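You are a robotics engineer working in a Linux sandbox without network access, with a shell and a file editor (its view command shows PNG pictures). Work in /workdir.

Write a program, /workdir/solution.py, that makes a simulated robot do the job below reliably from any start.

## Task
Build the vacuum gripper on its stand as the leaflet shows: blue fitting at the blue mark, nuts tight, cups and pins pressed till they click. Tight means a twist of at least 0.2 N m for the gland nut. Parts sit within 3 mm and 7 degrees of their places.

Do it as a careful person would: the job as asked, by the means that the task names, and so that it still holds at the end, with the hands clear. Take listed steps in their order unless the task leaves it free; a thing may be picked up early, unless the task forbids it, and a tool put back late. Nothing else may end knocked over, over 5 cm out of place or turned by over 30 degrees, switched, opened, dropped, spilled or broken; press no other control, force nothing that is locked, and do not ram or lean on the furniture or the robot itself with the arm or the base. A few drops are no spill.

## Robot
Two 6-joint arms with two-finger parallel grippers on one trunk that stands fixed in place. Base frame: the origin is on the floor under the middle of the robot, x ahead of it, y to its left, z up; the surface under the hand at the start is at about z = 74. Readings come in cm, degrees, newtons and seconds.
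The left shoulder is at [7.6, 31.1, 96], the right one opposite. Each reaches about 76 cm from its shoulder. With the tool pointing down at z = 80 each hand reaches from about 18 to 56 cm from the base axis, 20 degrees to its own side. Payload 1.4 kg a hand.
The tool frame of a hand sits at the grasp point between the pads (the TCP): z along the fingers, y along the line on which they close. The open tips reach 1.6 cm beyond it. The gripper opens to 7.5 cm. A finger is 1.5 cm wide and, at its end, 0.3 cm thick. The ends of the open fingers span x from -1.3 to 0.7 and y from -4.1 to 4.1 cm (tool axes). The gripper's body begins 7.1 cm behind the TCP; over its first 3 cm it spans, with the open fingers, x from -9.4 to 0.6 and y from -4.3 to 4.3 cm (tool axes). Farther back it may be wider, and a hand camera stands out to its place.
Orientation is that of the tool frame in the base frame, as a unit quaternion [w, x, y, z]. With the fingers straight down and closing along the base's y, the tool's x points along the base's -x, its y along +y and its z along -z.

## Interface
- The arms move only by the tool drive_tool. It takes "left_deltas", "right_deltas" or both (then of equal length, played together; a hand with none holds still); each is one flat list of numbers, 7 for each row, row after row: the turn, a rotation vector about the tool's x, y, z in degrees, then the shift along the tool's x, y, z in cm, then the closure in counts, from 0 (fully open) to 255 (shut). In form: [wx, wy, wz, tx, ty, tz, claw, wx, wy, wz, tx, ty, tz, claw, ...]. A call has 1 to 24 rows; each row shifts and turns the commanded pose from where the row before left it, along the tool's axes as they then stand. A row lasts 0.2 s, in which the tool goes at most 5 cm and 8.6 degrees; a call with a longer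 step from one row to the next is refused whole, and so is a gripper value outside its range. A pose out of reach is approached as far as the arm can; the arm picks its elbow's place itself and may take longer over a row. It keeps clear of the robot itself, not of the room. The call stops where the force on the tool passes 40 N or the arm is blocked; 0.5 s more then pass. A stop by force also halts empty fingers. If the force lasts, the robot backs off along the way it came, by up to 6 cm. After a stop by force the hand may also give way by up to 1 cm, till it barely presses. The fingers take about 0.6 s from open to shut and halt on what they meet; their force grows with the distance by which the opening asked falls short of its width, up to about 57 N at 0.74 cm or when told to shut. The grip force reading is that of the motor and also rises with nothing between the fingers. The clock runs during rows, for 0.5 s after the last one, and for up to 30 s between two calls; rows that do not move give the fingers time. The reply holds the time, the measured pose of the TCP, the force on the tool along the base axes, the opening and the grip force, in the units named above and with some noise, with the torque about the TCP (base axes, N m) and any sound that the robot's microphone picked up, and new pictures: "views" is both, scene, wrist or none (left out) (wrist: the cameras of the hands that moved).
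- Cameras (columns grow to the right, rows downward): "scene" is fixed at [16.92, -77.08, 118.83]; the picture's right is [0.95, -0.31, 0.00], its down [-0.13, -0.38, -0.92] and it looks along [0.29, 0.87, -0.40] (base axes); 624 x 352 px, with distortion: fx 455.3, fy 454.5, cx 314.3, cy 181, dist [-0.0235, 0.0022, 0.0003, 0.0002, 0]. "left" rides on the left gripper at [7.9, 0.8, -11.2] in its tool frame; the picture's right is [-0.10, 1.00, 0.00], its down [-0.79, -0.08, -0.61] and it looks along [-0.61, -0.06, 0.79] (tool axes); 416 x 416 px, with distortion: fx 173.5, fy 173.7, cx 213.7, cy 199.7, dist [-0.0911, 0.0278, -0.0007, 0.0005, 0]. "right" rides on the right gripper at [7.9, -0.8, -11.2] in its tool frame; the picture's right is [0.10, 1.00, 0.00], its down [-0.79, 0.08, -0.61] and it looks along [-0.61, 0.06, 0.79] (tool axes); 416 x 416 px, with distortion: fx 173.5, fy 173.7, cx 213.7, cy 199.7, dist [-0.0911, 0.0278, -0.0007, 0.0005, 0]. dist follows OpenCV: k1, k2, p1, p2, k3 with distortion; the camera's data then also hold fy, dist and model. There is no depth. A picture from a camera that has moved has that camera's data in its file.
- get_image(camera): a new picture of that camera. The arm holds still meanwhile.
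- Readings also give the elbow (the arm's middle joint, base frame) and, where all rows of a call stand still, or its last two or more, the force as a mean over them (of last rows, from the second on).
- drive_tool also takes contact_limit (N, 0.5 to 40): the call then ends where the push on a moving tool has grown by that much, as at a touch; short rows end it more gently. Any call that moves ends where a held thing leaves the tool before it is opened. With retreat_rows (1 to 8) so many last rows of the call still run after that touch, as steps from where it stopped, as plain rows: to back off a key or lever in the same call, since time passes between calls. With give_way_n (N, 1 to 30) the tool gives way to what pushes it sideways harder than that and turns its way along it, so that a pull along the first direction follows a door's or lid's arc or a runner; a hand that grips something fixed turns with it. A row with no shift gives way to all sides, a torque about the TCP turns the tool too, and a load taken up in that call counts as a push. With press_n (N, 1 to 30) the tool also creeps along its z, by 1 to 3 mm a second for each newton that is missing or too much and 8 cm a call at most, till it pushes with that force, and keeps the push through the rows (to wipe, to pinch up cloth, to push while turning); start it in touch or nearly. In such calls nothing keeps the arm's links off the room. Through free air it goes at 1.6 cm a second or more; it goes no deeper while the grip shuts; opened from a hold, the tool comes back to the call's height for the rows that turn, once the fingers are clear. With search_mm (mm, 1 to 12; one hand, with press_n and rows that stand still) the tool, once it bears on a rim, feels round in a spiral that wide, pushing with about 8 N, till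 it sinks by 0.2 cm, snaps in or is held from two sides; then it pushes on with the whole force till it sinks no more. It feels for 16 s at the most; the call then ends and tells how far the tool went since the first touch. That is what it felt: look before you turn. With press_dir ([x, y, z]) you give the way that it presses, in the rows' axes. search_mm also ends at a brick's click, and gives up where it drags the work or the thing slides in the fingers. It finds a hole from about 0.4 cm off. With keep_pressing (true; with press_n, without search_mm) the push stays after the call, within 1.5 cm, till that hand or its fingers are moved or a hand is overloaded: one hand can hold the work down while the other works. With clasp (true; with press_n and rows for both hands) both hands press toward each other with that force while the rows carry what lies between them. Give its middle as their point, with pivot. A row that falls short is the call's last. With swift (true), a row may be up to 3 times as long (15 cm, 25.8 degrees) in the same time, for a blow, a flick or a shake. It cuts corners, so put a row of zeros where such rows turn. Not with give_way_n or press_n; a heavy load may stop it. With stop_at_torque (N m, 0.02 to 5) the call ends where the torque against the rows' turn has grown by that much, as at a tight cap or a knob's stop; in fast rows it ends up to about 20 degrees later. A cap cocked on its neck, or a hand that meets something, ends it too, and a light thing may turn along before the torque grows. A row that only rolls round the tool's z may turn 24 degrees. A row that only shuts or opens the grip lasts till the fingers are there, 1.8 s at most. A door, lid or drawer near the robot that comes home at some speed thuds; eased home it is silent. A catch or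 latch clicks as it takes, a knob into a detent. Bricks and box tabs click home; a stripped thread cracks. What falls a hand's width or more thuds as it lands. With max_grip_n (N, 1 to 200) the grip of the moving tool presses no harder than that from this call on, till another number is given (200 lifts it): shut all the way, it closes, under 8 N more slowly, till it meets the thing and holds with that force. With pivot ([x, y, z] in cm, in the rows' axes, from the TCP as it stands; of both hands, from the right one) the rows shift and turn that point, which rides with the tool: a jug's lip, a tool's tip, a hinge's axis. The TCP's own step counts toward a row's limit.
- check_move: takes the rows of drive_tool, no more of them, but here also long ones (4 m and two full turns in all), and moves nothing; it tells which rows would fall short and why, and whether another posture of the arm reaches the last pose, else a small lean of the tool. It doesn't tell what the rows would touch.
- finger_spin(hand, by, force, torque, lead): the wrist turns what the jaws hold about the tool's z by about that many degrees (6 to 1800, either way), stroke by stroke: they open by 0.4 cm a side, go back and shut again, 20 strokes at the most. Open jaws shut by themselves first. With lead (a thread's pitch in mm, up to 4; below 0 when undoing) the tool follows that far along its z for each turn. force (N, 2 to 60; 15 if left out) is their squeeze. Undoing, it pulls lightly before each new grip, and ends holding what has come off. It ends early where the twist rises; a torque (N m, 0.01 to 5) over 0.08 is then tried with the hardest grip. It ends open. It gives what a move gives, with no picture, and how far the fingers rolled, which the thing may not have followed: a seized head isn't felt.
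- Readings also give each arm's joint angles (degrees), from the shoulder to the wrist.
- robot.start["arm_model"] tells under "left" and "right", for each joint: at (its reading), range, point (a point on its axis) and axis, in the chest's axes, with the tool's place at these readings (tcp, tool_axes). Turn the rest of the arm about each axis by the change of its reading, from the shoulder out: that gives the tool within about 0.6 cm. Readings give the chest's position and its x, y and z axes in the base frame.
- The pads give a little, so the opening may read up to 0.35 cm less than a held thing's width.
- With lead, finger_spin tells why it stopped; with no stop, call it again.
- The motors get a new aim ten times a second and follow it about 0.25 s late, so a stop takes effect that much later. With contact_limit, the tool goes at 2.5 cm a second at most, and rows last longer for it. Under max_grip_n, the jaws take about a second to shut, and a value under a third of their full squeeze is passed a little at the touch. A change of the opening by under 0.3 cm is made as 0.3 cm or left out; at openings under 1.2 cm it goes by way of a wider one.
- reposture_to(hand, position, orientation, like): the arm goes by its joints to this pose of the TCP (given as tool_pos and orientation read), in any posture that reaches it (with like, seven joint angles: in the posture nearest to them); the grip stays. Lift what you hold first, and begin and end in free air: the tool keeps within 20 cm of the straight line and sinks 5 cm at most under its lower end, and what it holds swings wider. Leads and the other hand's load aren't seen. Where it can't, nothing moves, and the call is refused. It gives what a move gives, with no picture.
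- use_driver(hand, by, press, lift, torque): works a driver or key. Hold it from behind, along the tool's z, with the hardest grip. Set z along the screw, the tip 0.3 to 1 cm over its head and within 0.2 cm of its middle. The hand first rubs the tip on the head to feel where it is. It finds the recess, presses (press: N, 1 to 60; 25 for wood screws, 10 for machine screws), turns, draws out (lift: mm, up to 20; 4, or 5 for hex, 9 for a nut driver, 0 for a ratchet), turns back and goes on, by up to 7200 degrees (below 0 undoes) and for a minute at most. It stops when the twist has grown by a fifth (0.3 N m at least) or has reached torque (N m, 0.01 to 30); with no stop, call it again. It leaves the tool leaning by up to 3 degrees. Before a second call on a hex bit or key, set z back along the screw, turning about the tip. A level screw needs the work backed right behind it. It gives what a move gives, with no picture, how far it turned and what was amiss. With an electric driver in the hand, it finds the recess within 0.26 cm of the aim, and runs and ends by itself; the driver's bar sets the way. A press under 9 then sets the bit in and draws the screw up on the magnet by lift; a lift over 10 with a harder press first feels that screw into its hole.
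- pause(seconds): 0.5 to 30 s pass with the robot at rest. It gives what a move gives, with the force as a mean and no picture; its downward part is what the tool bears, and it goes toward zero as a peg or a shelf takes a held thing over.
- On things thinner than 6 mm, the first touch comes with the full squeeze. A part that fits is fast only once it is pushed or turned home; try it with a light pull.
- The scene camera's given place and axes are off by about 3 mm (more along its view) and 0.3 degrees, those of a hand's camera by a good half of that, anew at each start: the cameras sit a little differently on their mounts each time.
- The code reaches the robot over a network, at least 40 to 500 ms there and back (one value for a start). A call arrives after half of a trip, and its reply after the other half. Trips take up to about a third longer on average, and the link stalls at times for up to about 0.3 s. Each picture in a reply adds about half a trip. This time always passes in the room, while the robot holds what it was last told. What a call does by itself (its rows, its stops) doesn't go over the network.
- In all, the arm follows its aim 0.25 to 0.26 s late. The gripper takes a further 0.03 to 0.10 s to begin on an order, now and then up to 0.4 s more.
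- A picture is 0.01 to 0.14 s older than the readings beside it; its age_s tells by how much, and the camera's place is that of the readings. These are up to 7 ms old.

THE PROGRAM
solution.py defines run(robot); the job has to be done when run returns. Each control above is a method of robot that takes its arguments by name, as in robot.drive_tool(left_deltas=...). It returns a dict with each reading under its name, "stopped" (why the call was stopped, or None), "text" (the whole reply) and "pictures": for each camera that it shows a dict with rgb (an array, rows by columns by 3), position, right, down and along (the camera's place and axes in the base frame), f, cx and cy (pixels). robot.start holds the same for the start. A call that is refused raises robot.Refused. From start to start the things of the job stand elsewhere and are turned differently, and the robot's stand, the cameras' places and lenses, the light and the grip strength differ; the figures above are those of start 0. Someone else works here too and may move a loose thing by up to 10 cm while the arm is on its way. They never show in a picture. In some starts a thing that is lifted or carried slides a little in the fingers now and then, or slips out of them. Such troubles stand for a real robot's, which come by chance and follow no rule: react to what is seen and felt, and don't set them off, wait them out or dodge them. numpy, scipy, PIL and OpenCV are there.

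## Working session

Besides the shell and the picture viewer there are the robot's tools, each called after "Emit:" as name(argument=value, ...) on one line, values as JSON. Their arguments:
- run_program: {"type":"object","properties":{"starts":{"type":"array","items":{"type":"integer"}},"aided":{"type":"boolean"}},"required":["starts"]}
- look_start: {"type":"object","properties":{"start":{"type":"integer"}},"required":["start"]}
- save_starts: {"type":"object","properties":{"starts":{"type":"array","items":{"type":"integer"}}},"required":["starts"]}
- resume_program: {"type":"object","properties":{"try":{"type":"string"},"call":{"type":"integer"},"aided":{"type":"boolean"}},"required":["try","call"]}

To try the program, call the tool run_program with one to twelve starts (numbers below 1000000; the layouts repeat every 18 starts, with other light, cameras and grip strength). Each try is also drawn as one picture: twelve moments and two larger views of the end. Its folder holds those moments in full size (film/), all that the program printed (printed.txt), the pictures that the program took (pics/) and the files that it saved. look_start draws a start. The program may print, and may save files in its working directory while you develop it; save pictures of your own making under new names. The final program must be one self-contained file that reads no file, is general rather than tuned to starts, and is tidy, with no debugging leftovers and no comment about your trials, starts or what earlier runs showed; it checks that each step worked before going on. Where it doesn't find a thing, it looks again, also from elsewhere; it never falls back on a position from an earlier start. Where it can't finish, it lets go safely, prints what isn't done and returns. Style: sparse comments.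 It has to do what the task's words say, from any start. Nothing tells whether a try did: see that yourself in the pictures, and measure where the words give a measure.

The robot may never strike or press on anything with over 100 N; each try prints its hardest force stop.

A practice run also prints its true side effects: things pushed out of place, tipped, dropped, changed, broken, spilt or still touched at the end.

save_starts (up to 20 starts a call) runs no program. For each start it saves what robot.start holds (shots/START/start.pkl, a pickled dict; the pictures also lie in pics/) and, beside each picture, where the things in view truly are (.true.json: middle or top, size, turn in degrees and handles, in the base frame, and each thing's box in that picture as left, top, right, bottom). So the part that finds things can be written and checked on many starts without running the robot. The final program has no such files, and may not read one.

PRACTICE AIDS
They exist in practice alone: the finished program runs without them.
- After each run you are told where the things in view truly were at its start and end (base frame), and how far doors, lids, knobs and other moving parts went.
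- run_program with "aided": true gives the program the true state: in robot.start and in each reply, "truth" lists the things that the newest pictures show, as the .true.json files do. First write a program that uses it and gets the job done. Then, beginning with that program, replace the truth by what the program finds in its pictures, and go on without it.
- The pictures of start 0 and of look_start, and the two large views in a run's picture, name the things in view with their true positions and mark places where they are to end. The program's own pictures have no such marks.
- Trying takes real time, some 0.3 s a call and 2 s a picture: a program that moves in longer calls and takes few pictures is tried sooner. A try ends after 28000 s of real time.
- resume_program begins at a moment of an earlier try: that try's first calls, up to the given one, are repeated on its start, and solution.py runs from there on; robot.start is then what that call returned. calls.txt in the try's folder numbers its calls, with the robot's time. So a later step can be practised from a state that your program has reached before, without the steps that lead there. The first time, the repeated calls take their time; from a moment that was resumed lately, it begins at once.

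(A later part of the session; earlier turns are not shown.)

```bash
cd /workdir && ls && wc -l src/*.py && cat build.py && cat src/a_kin.py
```

```text
armerr.pkl
armerr.py
armfit.py
ba.py
ba0.pkl
ba1.pkl
ba2.py
build.py
cmdlog.py
colstat.py
dev.py
devlog.py
dv.py
dv2.py
exp_arm.py
exp_id.py
exp_survey.py
fing.py
geo.py
kin.py
lay.py
lib0.py
mont.py
o1.txt
o2.txt
old
ov.py
pics
runs
shapes0.py
shots
show.py
solution.py
src
start0
t2.py
t_est.py
t_plan.py
v
vis.py
  125 src/a_kin.py
  229 src/b_vis.py
   55 src/c_shapes.py
  235 src/d_est.py
  111 src/e_find.py
  101 src/f_arm.py
  124 src/g_plan.py
  140 src/h_job.py
 1120 total
import sys,glob,re,pickle,zlib,base64
parts=[re.sub(r'^from [a-z]_\w+ import \*\n+','',open(f).read()).rstrip() for f in sorted(glob.glob('/workdir/src/[a-z]_*.py'))]
s='\n\n\n'.join(parts)+'\n'
if 'final' not in sys.argv:
    c=''
    if len(sys.argv)>2: c=base64.b64encode(zlib.compress(pickle.dumps(pickle.load(open(f'/workdir/runs/{sys.argv[1]}/snaps.pkl','rb'))[1][int(sys.argv[2])]))).decode()
    s+=open('/workdir/dev.py').read()+'CHECK = %r\n'%c
open('/workdir/solution.py','w').write(s);compile(s,'solution.py','exec');print(s.count('\n'),'lines')
from collections import defaultdict
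from functools import cache, cached_property
from itertools import product

import cv2
import numpy as np
from scipy.linalg import block_diag
from scipy.ndimage import binary_dilation, gaussian_filter1d
from scipy.spatial import ConvexHull
from scipy.spatial.transform import Rotation

DOWN = np.diag([-1.0, 1.0, -1.0])
UP = np.array([0.0, 0.0, 1.0])


def rot(v):
    return cv2.Rodrigues(np.radians(np.asarray(v, float)))[0]


def rotvec(R):
    return np.degrees(Rotation.from_matrix(R).as_rotvec())


def rz(a):
    return rot([0, 0, a])


def unit(v):
    return v / np.maximum(np.linalg.norm(v, axis=-1, keepdims=True), 1e-12)


def wrap(a):
    return (a + 180.0) % 360.0 - 180.0


def adjoint(p, R):
    """Turns a twist (cm, degrees) in the frame (p, R) into one about the base origin."""
    A = np.zeros((6, 6))
    A[:3, :3] = A[3:, 3:] = R
    A[:3, 3:] = np.radians([[0, -p[2], p[1]], [p[2], 0, -p[0]], [-p[1], p[0], 0]] @ R)
    return A


def compose(a, b):
    return a[0] + a[1] @ b[0], a[1] @ b[1]


def invert(a):
    return -a[1].T @ a[0], a[1].T


def nudge(twist):
    return twist[:3], rot(twist[3:])


def aim(heading, tilt):
    return rz(heading) @ rot([0, -tilt, 0]) @ DOWN


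class Kinematics:
    JOINTS = [0, 1, 3, 4, 5, 6]

    def __init__(self, start, side):
        m = start['arm_model'][side]
        origin, axes = np.array(start['chest position']), np.array(start['chest axes']).T
        self.at = np.array(m['at'])[self.JOINTS]
        self.range = np.array(m['range'])[self.JOINTS]
        self.point = np.array(m['point'])[self.JOINTS] @ axes.T + origin
        self.axis = unit(np.array(m['axis'])[self.JOINTS] @ axes.T)
        self.tcp = axes @ np.array(m['tcp']) + origin
        self.tool = Rotation.from_matrix(axes @ np.array(m['tool_axes']).T).as_matrix()
        P, A = self.point, self.axis
        self.base = P[0, :2]
        self.shoulder = np.linalg.norm(P[1, :2] - self.base), P[1, 2]
        wrist = P[4] + A[4] * ((P[5] - P[4]) @ A[4])
        self.links = [np.linalg.norm(v) for v in (P[2] - P[1], P[3] - P[2], wrist - P[3])]
        self.offset = self.tool.T @ (self.tcp - wrist)
        mirror = np.sign(A[0, 2])
        self.sign = np.array([mirror, 1, 1, 1, mirror, mirror])
        self.zero = np.zeros(6)
        self.zero = self.at - self.inverse(self.tcp, self.tool)

    def chain(self, q):
        R, t, points, axes = np.eye(3), np.zeros(3), [], []
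        for p, a, d in zip(self.point, self.axis, q - self.at):
            points.append(R @ p + t)
            axes.append(R @ a)
            R = R @ rot(a * d)
            t = points[-1] - R @ p
        return R @ self.tcp + t, R @ self.tool, np.array(points), np.array(axes)

    def forward(self, q):
        return self.chain(q)[:2]

    def jacobian(self, q):
        p, _, points, axes = self.chain(q)
        return np.vstack([np.cross(axes, p - points).T, axes.T])

    def inverse(self, p, R):
        a, b, c = self.links
        wrist = p - R @ self.offset
        yaw = np.arctan2(*(wrist[:2] - self.base)[::-1])
        out = np.array([np.cos(yaw), np.sin(yaw), 0.0])
        side = np.array([-out[1], out[0], 0.0])
        z = R[:, 2]
        pitch = np.arctan2(z @ out, z[2]) % (2 * np.pi)
        r = (wrist[:2] - self.base) @ out[:2] - c * np.sin(pitch) - self.shoulder[0]
        h = wrist[2] - c * np.cos(pitch) - self.shoulder[1]
        cos = (r * r + h * h - a * a - b * b) / (2 * a * b)
        if abs(cos) > 1:
            return None
        elbow = np.arccos(cos)
        upper = np.arctan2(r, h) - np.arctan2(b * np.sin(elbow), a + b * cos)
        hinge = np.cos(pitch) * out - np.sin(pitch) * UP
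        roll = np.arctan2(-hinge @ R[:, 1], hinge @ R[:, 0])
        raw = [yaw, upper, elbow, pitch - upper - elbow, -np.arcsin(z @ side), roll]
        return self.zero + self.sign * np.degrees(raw)

    def margin(self, q):
        return -99.0 if q is None else min((q - self.range[:, 0]).min(), (self.range[:, 1] - q).min(), q[2] - self.zero[2])


def read_pose(reply, side):
    w, x, y, z = reply[side + '_orientation']
    return np.array(reply[side + '_tool_pos'], float), Rotation.from_quat([x, y, z, w]).as_matrix()
```

```bash
cd /workdir && cat src/b_vis.py src/c_shapes.py
```

```text
from a_kin import *


TABLE = 74.0
COLOURS = {
    'mat': (108, 140, 178), 'white': (205, 212, 222), 'alu': (180, 196, 216), 'bar': (50, 56, 70),
    'hole': (8, 8, 10), 'chrome': (185, 192, 205), 'bronze': (165, 110, 60), 'pin': (175, 155, 45),
    'brass': (165, 140, 45), 'red': (175, 55, 45), 'blue': (40, 85, 190), 'hand': (40, 42, 48)}
MATERIALS = list(COLOURS)
PALETTE = np.array(list(COLOURS.values()), float)
SHADES = {'mat': 'mat', 'white': 'light', 'alu': 'light', 'bar': 'dark', 'bronze': 'yellow', 'pin': 'yellow',
          'brass': 'yellow', 'red': 'red', 'blue': 'blue'}
MAT_TONE = np.array([4.95, -0.39, -0.22])
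OPPONENT = np.array([[0.2, 0.2, 0.2], [0.71, -0.71, 0.0], [0.41, 0.41, -0.82]])


def on_mat(X):
    return (X[..., 0] > 17) & (X[..., 0] < 72) & (X[..., 1] > -46) & (X[..., 1] < 53)


class Hull:
    """Convex solid given by its corners."""

    def __init__(self, points, material, weight=1.0, crease=0.0, base=1.0):
        self.points, self.material = np.array(points, float), MATERIALS.index(material)
        self.weight, self.crease, self.base = weight, crease, base
        hull = ConvexHull(self.points)
        self.planes = np.unique(hull.equations.round(6), axis=0)
        self.centre = self.points.mean(0)
        self.radius = np.linalg.norm(self.points - self.centre, axis=1).max()
        self.edges = []
        for i, others in enumerate(hull.neighbors):
            for j in others[others > i]:
                a, b = hull.equations[i, :3], hull.equations[j, :3]
                if a @ b < 0.99999:
                    self.edges.append((*np.intersect1d(hull.simplices[i], hull.simplices[j]), a, b))

    def outline(self, eye, spacing):
        for i, j, a, b in self.edges:
            p, q = self.points[i], self.points[j]
            front = int(a @ (eye - p) > 0) + int(b @ (eye - p) > 0)
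            weight = [0, self.base if min(a[2], b[2]) < -0.99 else 1, self.crease if max(a[2], b[2]) > 0.99 else 0][front]
            if weight:
                dp, dq = np.linalg.norm(p - eye), np.linalg.norm(q - eye)
                n = int(np.linalg.norm((p - eye) / dp - (q - eye) / dq) / spacing)
                s = np.arange(1, n) / max(n, 1)
                s = s * dp / (s * dp + (1 - s) * dq)
                yield p + s[:, None] * (q - p), unit(q - p), (a + b) * [1, 1, front == 1], weight, front == 2

    def hit(self, eye, rays):
        rate = rays @ self.planes[:, :3].T
        t = -(self.planes[:, :3] @ eye + self.planes[:, 3]) / np.where(rate == 0, 1e-12, rate)
        near, far = np.where(rate < 0, t, -np.inf).max(1), np.where(rate >= 0, t, np.inf).min(1)
        return np.where((near < far) & (near > 0), near, np.inf)


def box(x0, x1, y0, y1, z0, z1, *style):
    return Hull([(x, y, z) for x in (x0, x1) for y in (y0, y1) for z in (z0, z1)], *style)


class Cone:
    """Frustum round a line parallel to the body's z."""

    def __init__(self, z0, z1, r0, r1, material, weight=1.0, x=0.0):
        self.foot, self.length, self.r0, self.r1 = np.array([x, 0.0, z0]), z1 - z0, r0, r1
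        self.material, self.weight = MATERIALS.index(material), weight
        self.slope = (r1 - r0) / self.length
        self.centre = self.foot + UP * self.length / 2
        self.radius = np.hypot(self.length / 2, max(r0, r1))

    def outline(self, eye, spacing):
        e = eye - self.foot
        step = spacing * np.linalg.norm(e) * 0.6
        toward = np.arctan2(e[1], e[0])
        half = np.arccos(np.clip((self.r0 + self.slope * e[2]) / max(np.hypot(*e[:2]), 1e-6), -1, 1))
        for z, r, facing in ((0.0, self.r0, e[2] < 0), (self.length, self.r1, e[2] > self.length)):
            a0, a1 = (half, 2 * np.pi - half) if facing else (-half, half)
            n = int(round((a1 - a0) * r / step))
            a = toward + a0 + (a1 - a0) * (np.arange(n) + 0.5) / max(n, 1)
            X = self.foot + np.c_[r * np.cos(a), r * np.sin(a), np.full(n, z)]
            yield X, np.c_[-np.sin(a), np.cos(a), np.zeros(n)], X - self.centre, 1, False
        for a in (toward - half, toward + half) if 0 < half < np.pi else ():
            out = np.array([np.cos(a), np.sin(a), 0.0])
            line = out * (self.r1 - self.r0) + UP * self.length
            n = int(round(np.linalg.norm(np.cross(line, unit(e))) / step))
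            yield self.foot + out * self.r0 + ((np.arange(n) + 0.5) / max(n, 1))[:, None] * line, unit(line), out, 1, False

    def hit(self, eye, rays):
        e = eye - self.foot
        r, dr = self.r0 + self.slope * e[2], self.slope * rays[:, 2]
        a = (rays[:, :2] ** 2).sum(1) - dr * dr
        b = rays[:, :2] @ e[:2] - r * dr
        disc = b * b - a * (e[:2] @ e[:2] - r * r)
        t = (-b - np.sqrt(np.maximum(disc, 0))) / np.where(a == 0, 1e-12, a)
        z = e[2] + t * rays[:, 2]
        best = np.where((disc > 0) & (t > 0) & (z >= 0) & (z <= self.length), t, np.inf)
        for z, radius in ((0.0, self.r0), (self.length, self.r1)):
            t = (z - e[2]) / np.where(rays[:, 2] == 0, 1e-12, rays[:, 2])
            inside = (t > 0) & (((e[:2] + t[:, None] * rays[:, :2]) ** 2).sum(1) < radius ** 2)
            best = np.where(inside, np.minimum(best, t), best)
        return best


class View:
    """A picture with the estimate of the camera's true pose."""

    def __init__(self, picture, camera):
        self.rgb = picture['rgb'].astype(np.float32)
        self.camera, self.p, self.R = camera, camera.p, camera.R
        self.f = np.array([picture['f'], picture.get('fy', picture['f'])])
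        self.c = np.array([picture['cx'], picture['cy']]) - 0.5
        self.dist = np.array(picture.get('dist', np.zeros(5)), float)

    def lens(self, X):
        x, y = np.clip(X[:, :2] / np.maximum(X[:, 2:], 1e-3), -3, 3).T
        k1, k2, p1, p2, k3 = self.dist
        r = x * x + y * y
        s = 1 + r * (k1 + r * (k2 + r * k3))
        return np.c_[x * s + 2 * p1 * x * y + p2 * (r + 2 * x * x), y * s + p1 * (r + 2 * y * y) + 2 * p2 * x * y] * self.f + self.c

    def project(self, X):
        return self.lens((np.reshape(X, (-1, 3)) - self.p) @ self.R)

    def rays(self, uv):
        K = np.array([[self.f[0], 0, self.c[0]], [0, self.f[1], self.c[1]], [0, 0, 1]])
        n = cv2.undistortPointsIter(np.array(uv, float).reshape(-1, 1, 2), K, self.dist, None, None, (3, 30, 1e-6))[:, 0]
        return unit(np.c_[n, np.ones(len(n))] @ self.R.T)

    def within(self, uv, border=2):
        return ((uv >= border) & (uv <= np.array(self.rgb.shape[1::-1]) - 1 - border)).all(-1)

    def sample(self, uv, image=None):
        uv = uv.astype(np.float32)
        return cv2.remap(self.rgb if image is None else image, uv[..., 0], uv[..., 1], cv2.INTER_CUBIC, borderMode=cv2.BORDER_REPLICATE)

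    def on_table(self, uv, height=0.0):
        rays = self.rays(uv)
        return self.p + rays * ((TABLE + height - self.p[2]) / np.minimum(rays[:, 2:], -1e-3))

    @cached_property
    def shades(self):
        """Masks of the broad colour classes, judged against the mat."""
        log = np.log(cv2.GaussianBlur(self.rgb, (0, 0), 0.6) + 10)
        tone = np.stack([log.mean(-1), log[..., 0] - log[..., 2], log[..., 0] - log[..., 1]], -1)
        uv = np.mgrid[:tone.shape[1]:8, :tone.shape[0]:8].reshape(2, -1).T
        spots = tone[uv[:, 1], uv[:, 0]]
        mat = on_mat(self.on_table(uv)) & (np.abs(spots - MAT_TONE) < [0.75, 0.17, 0.11]).all(1)
        light, warm, red = np.moveaxis(tone - (np.median(spots[mat], 0) if mat.sum() > 20 else MAT_TONE), -1, 0)
        return {'mat': (np.abs(warm) < 0.1) & (np.abs(light) < 0.5),
                'light': (light > -0.1) & (warm > 0.1) & (warm < 0.7),
                'dark': (light < -0.3) & (warm < 0.7) & ((light < -0.5) | (warm > 0.08)),
                'yellow': (warm > 0.7) & (red < 0.56 * warm),
                'red': (warm > 0.7) & (red > 0.56 * warm),
                'blue': (warm < -0.3) & (warm - red < -0.17)}


def cast(bodies, eye, rays):
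    """Depth, material, body and solid that each ray meets first."""
    depth = np.where((rays[:, 2] < -1e-3) & (eye[2] > TABLE), (TABLE - 0.02 - eye[2]) / np.minimum(rays[:, 2], -1e-3), 1e4)
    found = np.tile([0, -1, -1], (len(rays), 1))
    for i, body in enumerate(bodies):
        e, local = body.R.T @ (eye - body.p), rays @ body.R
        for j, solid in enumerate(body.solids):
            to = solid.centre - e
            reach = to @ to - solid.radius ** 2
            near = np.flatnonzero(local @ to > np.sqrt(reach)) if reach > 0 else np.arange(len(rays))
            if len(near):
                t = solid.hit(e, local[near])
                closer = t < depth[near]
                depth[near[closer]], found[near[closer]] = t[closer], (solid.material, i, j)
    return depth, *found.T


def outlines(view, bodies, wanted, spacing=3.0):
    """Points on the visible outlines of the wanted bodies, with the colour step expected across each."""
    rows = []
    for i, body in enumerate(bodies):
        eye = body.R.T @ (view.p - body.p)
        for j, solid in enumerate(body.solids if body in wanted else ()):
            for X, T, away, weight, crease in solid.outline(eye, spacing / view.f[0]) if solid.weight else ():
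                row = np.empty((len(X), 17))
                row[:, :3], row[:, 3:6], row[:, 6:9], row[:, 9:12] = X, body.at(X), T @ body.R.T, away @ body.R.T
                row[:, 12:] = i, j, solid.weight * weight, solid.material, crease
                rows.append(row)
    rows = np.vstack(rows + [np.zeros((0, 17))])
    rows = rows[view.within(view.project(rows[:, 3:6]), 3)]
    local, X, T, away = (rows[:, k:k + 3] for k in (0, 3, 6, 9))
    owner, part, material = (rows[:, k].astype(int) for k in (12, 13, 15))
    distance, ray = np.linalg.norm(X - view.p, axis=1), unit(X - view.p)
    out = unit(np.cross(T, ray))
    out *= np.sign((away * out).sum(1))[:, None]
    crease = rows[:, 16] > 0
    shifts = np.array([-0.15, -1.3, 0.4, 1.6, -3.0, 3.0]) / view.f[0]
    depth, seen, whose, which = (a.reshape(6, -1) for a in cast(bodies, view.p, unit(ray + shifts[:, None, None] * out).reshape(-1, 3)))
    hand = MATERIALS.index('hand')
    good = (whose[0] == owner) & (which[0] == part) & (seen[1] == material)
    good &= np.where(crease, (seen[3] == material) | (seen[3] == 0), (seen[2] == seen[3]) & (seen[2] != material))
    good &= (material == hand) | (seen != hand).all(0)
    uv = view.project(X)
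    normal = unit(view.project(X + 0.01 * T) - uv)[:, ::-1] * [1, -1]
    normal *= np.sign((normal * (view.project(X + 0.01 * out) - uv)).sum(1))[:, None]
    edges = dict(local=local, uv=uv, normal=normal, owner=owner, part=part, weight=rows[:, 14], inner=material, outer=seen[2],
                 step=PALETTE[seen[2]] * (1 - 0.3 * crease[:, None]) - PALETTE[material])
    return {k: v[good] for k, v in edges.items()}


def scan(view, edges, reach):
    """Strength of the expected colour step along each outline point's normal, in steps of half a pixel."""
    s = np.arange(-reach - 2.0, reach + 2.01, 0.5)
    profile = view.sample(edges['uv'][:, None] + s[:, None] * edges['normal'][:, None]) @ OPPONENT.T
    step = edges['step'] @ OPPONENT.T
    level = np.einsum('nsc,nc->ns', profile, unit(step))
    slope = ((level[:, 6:] - level[:, :-6]) * 0.25 + (level[:, 5:-1] - level[:, 1:-5]) * 0.5
             + (level[:, 4:-2] - level[:, 2:-4]) * 0.45)
    return s[3:-3], slope, np.linalg.norm(step, axis=1)


def measure(view, edges, reach):
    """Adds to each outline point the nearest colour step and how far it is trusted."""
    s, slope, size = scan(view, edges, reach)
    s, a, b, c = s[1:-1], slope[:, :-2], slope[:, 1:-1], slope[:, 2:]
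    score = np.where((b >= a) & (b > c), np.minimum(b, size[:, None]) * np.exp(-0.5 * (s / reach) ** 2), 0)
    k, n = score.argmax(1), np.arange(len(score))
    a, b, c, hit = a[n, k], b[n, k], c[n, k], score[n, k] > 0
    offset = s[k] + 0.25 * (c - a) / np.maximum(2 * b - a - c, 1e-3) * hit
    found = edges['uv'] + offset[:, None] * edges['normal']
    inside, outside = view.sample(found[:, None] + np.array([[-1.5], [1.5]]) * edges['normal'][:, None]).mean(2).T
    trust = edges['weight'] * hit * (b > 0.2 * size) * (size > 12) * np.clip((b - 4) / 16, 0, 1)
    return dict(edges, found=found, trust=trust, contrast=(inside - outside) / (np.abs(inside + outside) + 1))
from b_vis import *

PORTS = (-9.23, -3.08, 3.08, 9.23)
PIN_HOLES = (-6.155, 6.155)
BED, BAR_TOP, PORT_TOP = 2.57, 2.02, 3.0


def stand_solids():
    solids = [box(-12.96, 12.96, -3.95, 3.95, 0, 0.75, 'alu', 1, 1, 0), box(8.5, 12.54, -3.76, -2.56, 0.75, 0.77, 'blue'),
              box(-15.17, 15.17, -1.16, 1.16, 0, 0.38, 'alu', 0.7, 1, 0)]
    for k in (1, -1):
        solids += [box(k * 6.04, k * 12.18, -2.37, 2.37, 0.75, BED, 'alu', 0.5, 0.6, 0),
                   box(k * 11.27, k * 12.1, -1.18, 1.18, BED, 3.3, 'white', 0.3, 0.5, 0)]
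        solids += [box(k * 6.3, k * 8.52, j * 1.56, j * 2.34, BED, 3.3, 'white', 0.3, 0.5, 0) for j in (1, -1)]
    return solids


def manifold_solids():
    solids = [box(-11.2, 11.2, -1.5, 1.5, 0, BAR_TOP, 'bar', 1, 0.3, 0.05), box(9.2, 10.4, -3.2, -2.1, 0.4, 1.6, 'blue', 0),
              box(9.2, 10.4, -2.1, -1.5, 0.4, 1.6, 'chrome', 0)]
    for x in PORTS:
        solids += [Cone(BAR_TOP, PORT_TOP, 0.715, 0.715, 'chrome', 0.7, x), Cone(PORT_TOP, PORT_TOP + 0.002, 0.54, 0.54, 'hole', 1, x)]
    return solids + [Cone(BAR_TOP, BAR_TOP + 0.002, 0.36, 0.36, 'hole', 1, x) for x in PIN_HOLES]


def turned(material, *profile, weight=1.0):
    return [Cone(z0, z1, r0, r1, material, weight) for (z0, r0), (z1, r1) in zip(profile, profile[1:]) if z1 > z0]


def finger_solids(sign, width):
    levels = [(1.6, -0.7, 0.28), (-1.1, -2.68, 0.745), (-4, -4.39, 1.95), (-5.2, -9.4, 2.4), (-7.1, -9.4, 2.4)]
    rings = [[(x, sign * (width / 2 + y), z) for x, y in ((0.6, 0), (0.6, t), (back, 0), (back, t / 2))] for z, back, t in levels]
    return [Hull(a + b, 'hand', float(i < 2)) for i, (a, b) in enumerate(zip(rings, rings[1:]))]


def hand_solids(width):
    palm = [box(-9.4, 0.6, -4.3, 4.3, -10.1, -6, 'hand', 0), Cone(-22, -10, 3, 3, 'hand', 0, -4.4)]
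    return finger_solids(1, width) + finger_solids(-1, width) + palm


SOLIDS = {
    'stand': stand_solids(),
    'manifold': manifold_solids(),
    'rack': [box(-8, 8, -6.49, 6.49, 0, 1.8, 'white', 1, 0.5, 0.05)],
    'board': [box(-9.49, 9.49, -5.49, 5.49, 0, 0.8, 'white', 1, 0.5, 0.05)],
    'filter': turned('bronze', (0, 0.455), (1.2, 0.455)),
    'stem': turned('chrome', (0, 0.42), (1.1, 0.42), (1.1, 0.7), (1.3, 0.7), (1.3, 0.42), (4.3, 0.42), (4.3, 0.28), (5.3, 0.28), weight=0.5),
    'nut': turned('brass', (0, 1.3), (1.4, 1.3)) + [Cone(1.4, 1.402, 0.44, 0.44, 'hole', 0.3)],
    'cup': turned('red', (0, 0.62), (1.24, 0.62), (1.38, 0.73), (1.6, 0.55), (2.0, 0.79)),
    'pin': turned('pin', (0, 0.3), (1.2, 0.3), (1.2, 0.575), (3.63, 0.575), (4.85, 0.23))}

SLOTS = {
    'rack': [('filter', x, -4.5, 1.8) for x in (-6, -2, 2, 6)] + [('stem', x, 4.5, 0.7) for x in (-6, -2, 2, 6)]
    + [('pin', x, 0, 0.6) for x in (-2, 2)],
    'board': [(kind, x, y, 0.8) for kind, y in (('nut', -2.8), ('cup', 3.0)) for x in (-7.2, -2.4, 2.4, 7.2)]}
```

```bash
cd /workdir && cat src/d_est.py
```

```text
from c_shapes import *

LEVEL = np.zeros(3), np.eye(3)


class Frame:
    """A pose relative to a parent; its error is part of the world's state."""

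    def __init__(self, world, kind, parent, local, spread):
        self.world, self.kind, self.parent, self.local = world, kind, parent, local
        self.solids = SOLIDS.get(kind, [])
        self.slot = world.extend(spread)
        world.frames.append(self)
        self.refresh()

    @property
    def pose(self):
        return self.p, self.R

    def at(self, local):
        return np.asarray(local, float) @ self.R.T + self.p

    def lineage(self):
        return [self] + (self.parent.lineage() if self.parent else [])

    def refresh(self):
        local = compose(self.local, nudge(self.world.x[self.slot]))
        self.p, self.R = compose(self.parent.pose if self.parent else LEVEL, local)
        self.jacobian = adjoint(self.p, self.R)

    def full_jacobian(self):
        J = np.zeros((6, len(self.world.x)))
        for frame in self.lineage():
            J[:, frame.slot] = frame.jacobian
        return J


class Tool(Frame):
    """The true tool pose: the read one, corrected for offsets, sag, backlash and the arm's mounting."""
    MEAN = [0] * 6 + [0, 0.05, 0, 0.45, 0, 0] + [-0.09, -0.06, 0, -0.03, -0.06, -0.05] + [0] * 18
    DRIFT = np.array([0.09, 0.05, 0.05, 0.06, 0.11, 0.08])
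    SPREAD = ([0.3, 0.5, 0.5, 2.5, 1.0, 4.0] + [0, 0.04, 0.04, 0.3, 0.3, 0] + [0.05] * 6 + [0.1, 0.1, 0.1, 0.1, 0.7, 0.1]
              + [0.45, 0.45, 0.45, 0.7, 0.7, 0] + list(DRIFT))

    def __init__(self, world, start, side):
        self.side, self.kin = side, Kinematics(start, side)
        self.q, self.lash, self.slip, self.width = self.kin.at, np.zeros(6), LEVEL, None
        super().__init__(world, 'hand', None, None, self.SPREAD)
        world.x[self.slot] = self.MEAN
        self.read(start)

    def error(self, q):
        p, R, points, axes = self.kin.chain(q)
        centres = np.vstack([(points[1:4] + points[2:5]) / 2, p + R @ [-4.4, 0, -12]])
        carried = np.array([1.3, 1.0, 0.8, 1.0]) * (np.array([1, 2, 3, 5]) >= np.arange(6)[:, None])
        moment = carried @ centres - carried.sum(1)[:, None] * points
        torque = 0.098 * (moment[:, 0] * axes[:, 1] - moment[:, 1] * axes[:, 0])
        return np.array([np.ones(6), torque, self.lash, np.radians(q - [15, 40, 80, 55, 90, 0]), np.zeros(6), np.ones(6)])

    def mounting(self):
        foot = self.kin.point[0], np.eye(3)
        return compose(compose(foot, nudge(self.world.x[self.slot][24:30])), invert(foot))

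    def refresh(self):
        factors = self.error(self.q)
        p, R, points, axes = self.kin.chain(self.q + (factors * self.world.x[self.slot].reshape(6, 6)).sum(0))
        self.p, self.R = compose(self.mounting(), compose((p, R), self.slip))
        joints = np.vstack([np.radians(np.cross(points, axes)).T, axes.T])
        self.jacobian = np.hstack([joints * f for f in factors])
        self.jacobian[:, 24:30] = adjoint(self.kin.point[0], np.eye(3))

    def read(self, reply):
        self.reading = read_pose(reply, self.side)
        q, exact = np.array(reply[self.side + '_joint angles'])[self.kin.JOINTS], self.kin.inverse(*self.reading)
        q = exact if exact is not None and np.abs(exact - q).max() < 2 else q
        step, self.q = q - self.q, q
        self.lash = np.clip(self.lash + step / 0.15, -1, 1)
        self.slip = compose(invert(self.kin.forward(q)), self.reading)
        kept = np.exp(-np.abs(step) / 6 - np.abs(step).sum() / 60)
        self.world.fade(np.arange(self.slot.stop - 6, self.slot.stop), kept, self.DRIFT)
        if self.width != reply[self.side + '_gripper_width']:
            self.width = reply[self.side + '_gripper_width']
            self.solids = hand_solids(self.width)

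    def joints_for(self, pose):
        """The joint readings at which the tool truly has this pose, or None."""
        true = self.kin.inverse(*compose(invert(self.mounting()), compose(pose, invert(self.slip))))
        q = true
        for _ in range(0 if true is None else 2):
            q = true - (self.error(q) * self.world.x[self.slot].reshape(6, 6)).sum(0)
        return q


class World:
    """Kalman filter over the arms' errors and the poses of all things, fed with outlines seen by the hand cameras."""
    MODEL_ERROR = np.diag([0.012] * 3 + [0.06] * 3) ** 2

    def __init__(self):
        self.x, self.P, self.frames = np.zeros(0), np.zeros((0, 0)), []

    def extend(self, spread):
        self.x = np.r_[self.x, np.zeros(len(spread))]
        self.P = block_diag(self.P, np.diag(np.square(spread)))
        return slice(len(self.x) - len(spread), len(self.x))

    def refresh(self):
        for frame in sorted(self.frames, key=lambda f: len(f.lineage())):
            frame.refresh()

    def save(self):
        return self.x.copy(), self.P.copy(), [(f.parent, f.local) for f in self.frames]

    def restore(self, saved):
        self.x, self.P = saved[0].copy(), saved[1].copy()
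        for frame, link in zip(self.frames, saved[2]):
            frame.parent, frame.local = link
        self.refresh()

    def bodies(self, root=None):
        return [f for f in self.frames if f.solids and (root is None or root in f.lineage())]

    def fade(self, index, kept, spread):
        self.x[index] *= kept
        self.P[index] *= kept[:, None]
        self.P[:, index] *= kept
        self.P[index, index] += (1 - kept ** 2) * np.square(spread)

    def place(self, frame, parent, local, spread):
        frame.parent, frame.local = parent, local
        self.fade(np.r_[frame.slot], np.zeros(6), spread)
        self.refresh()

    def loosen(self, frame, spread, about=None):
        A = np.linalg.solve(frame.jacobian, adjoint(*(about or frame.pose))) * spread
        self.P[frame.slot, frame.slot] += A @ A.T

    def relative(self, frame, other):
        return np.linalg.solve(adjoint(*frame.pose), frame.full_jacobian() - (other.full_jacobian() if other else 0))

    def attach(self, frame, parent):
        T = np.eye(len(self.x))
        T[frame.slot] = self.relative(frame, parent)
        self.P = T @ self.P @ T.T
        self.x[frame.slot] = 0
        frame.parent, frame.local = parent, compose(invert(parent.pose if parent else LEVEL), frame.pose)
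        self.refresh()

    def expect(self, frame, other, local, spread):
        """Takes in that the frame has this pose relative to the other one."""
        p, R = compose(invert(frame.pose), compose(other.pose if other else LEVEL, local))
        H = self.relative(frame, other)
        gain = np.linalg.solve(H @ self.P @ H.T + np.diag(np.square(spread)), H @ self.P).T
        self.x += gain @ np.r_[p, rotvec(R)]
        self.P -= gain @ H @ self.P
        self.refresh()

    def settle(self, view, x):
        self.x = x
        self.refresh()
        view.p, view.R = view.camera.pose

    def linearise(self, view, bodies, edges):
        """For each body: its outline points, their pixels, their rates for a twist of the body, and that twist's rates."""
        for i in np.unique(edges['owner']):
            own, body = edges['owner'] == i, bodies[i]
            X = body.at(edges['local'][own])
            uv = view.project(X + np.eye(4, 3)[:, None] * 1e-3).reshape(4, -1, 2)
            grad = ((uv[:3] - uv[3]) * edges['normal'][own]).sum(2).T * 1e3 @ body.R
            yield body, own, uv[3], np.c_[grad, np.radians(np.cross(edges['local'][own], grad))], self.relative(body, view.camera)

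    def search(self, view, bodies, edges, reach=16):
        """The likely state that lays most outlines on colour steps, from random draws."""
        groups = list(self.linearise(view, bodies, edges))
        M = np.vstack([g[4] for g in groups])
        rates = block_diag(*[g[3] for g in groups])
        values, vectors = np.linalg.eigh(M @ self.P @ M.T)
        vectors = vectors[:, values > 1e-9] / np.sqrt(values[values > 1e-9])
        basis = self.P @ M.T @ vectors
        _, size, modes = np.linalg.svd(rates @ (M @ basis), full_matrices=False)
        basis = basis @ modes[size > 6].T
        if not basis.size:
            return self.x
        moves = (rates @ (M @ basis)).astype(np.float32)
        s, slope, size = scan(view, edges, reach)
        gain = (np.clip(slope / np.maximum(0.6 * size, 15)[:, None], 0, 1) * edges['weight'][:, None]).astype(np.float32)
        rng, best = np.random.default_rng(0), np.zeros((1, basis.shape[1]))
        for scale, blur in ((1.1, 5), (0.5, 4), (0.25, 3), (0.12, 2), (0.06, 1.5)):
            noise = rng.normal(size=(500, best.shape[1])) * scale
            draws = np.vstack([best, best[rng.integers(len(best), size=500)] + noise * (rng.random(noise.shape) < 0.6)])
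            index = np.clip((2 * (moves @ draws.T.astype(np.float32) - s[0]) + 0.5).astype(np.int32), 0, len(s) - 1)
            score = np.take_along_axis(gaussian_filter1d(gain, blur), index, 1).sum(0) * blur / 6 - (draws ** 2).sum(1) / 2
            best = draws[np.argsort(-score)[:8]]
        return self.x + basis @ best[0]

    def observe(self, view, ignore=frozenset()):
        """Updates the state from a picture; gives for each body the share and the amount of its outline that is expected."""
        bodies, prior = self.bodies(), self.x.copy()
        wanted = [b for b in bodies if not ignore & set(b.lineage()) and (b.kind != 'hand' or b is view.camera.parent)]
        self.settle(view, prior)
        H, fits = np.zeros_like(self.P), {}
        for reach in (0, 4, 2):
            edges = outlines(view, bodies, wanted, 3.0 if reach else 5.0)
            if len(edges['uv']) < 5:
                break
            if not reach:
                self.settle(view, self.search(view, bodies, edges))
                continue
            edges = measure(view, edges, reach)
            for width in (2.0, 1.2, 0.9) if reach > 2 else (0.8, 0.7):
                H, pull, bloom = np.zeros_like(self.P), np.zeros_like(prior), np.eye(len(prior))[view.camera.bloom]
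                for body, own, uv, rates, M in self.linearise(view, bodies, edges):
                    contrast, trust = edges['contrast'][own], edges['trust'][own]
                    misfit = ((edges['found'][own] - uv) * edges['normal'][own]).sum(1) - contrast * (0.65 + bloom @ self.x)
                    amount = (edges['weight'][own] ** 2).sum()
                    fits[body] = (trust * np.exp(-0.5 * (misfit / 0.8) ** 2)) @ edges['weight'][own] / amount, amount
                    weight = trust / (1 + (misfit / width) ** 2) ** 2 * (0.3 if body.kind == 'hand' else 4)
                    weight *= reach > 2 or fits[body][0] > 0.25
                    rates, M = np.c_[rates, contrast], np.vstack([M, bloom])
                    info = rates.T @ (rates * weight[:, None])
                    damp = M.T @ np.linalg.inv(np.eye(7) + info @ block_diag(self.MODEL_ERROR, 0.02))
                    H += damp @ info @ M
                    pull += damp @ (rates.T @ (weight * misfit))
                self.settle(view, prior + self.P @ np.linalg.solve(np.eye(len(prior)) + H @ self.P, pull + H @ (self.x - prior)))
        P = np.linalg.solve(np.eye(len(prior)) + self.P @ H, self.P)
        self.P = (P + P.T) / 2
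        view.fits = defaultdict(lambda: (0.0, 0.0), fits)


def hand_camera(world, tool):
    sign = 1 if tool.side == 'left' else -1
    axes = np.array([[-0.0974 * sign, 0.9952, 0], [-0.787, -0.077 * sign, -0.612], [-0.6092, -0.0597 * sign, 0.7908]])
    mount = np.array([7.9, 0.776 * sign, -11.287]), Rotation.from_matrix(axes.T).as_matrix()
    camera = Frame(world, 'camera', tool, mount, [0.17] * 3 + [0.2] * 3)
    camera.bloom = world.extend([0.3])
    return camera
```

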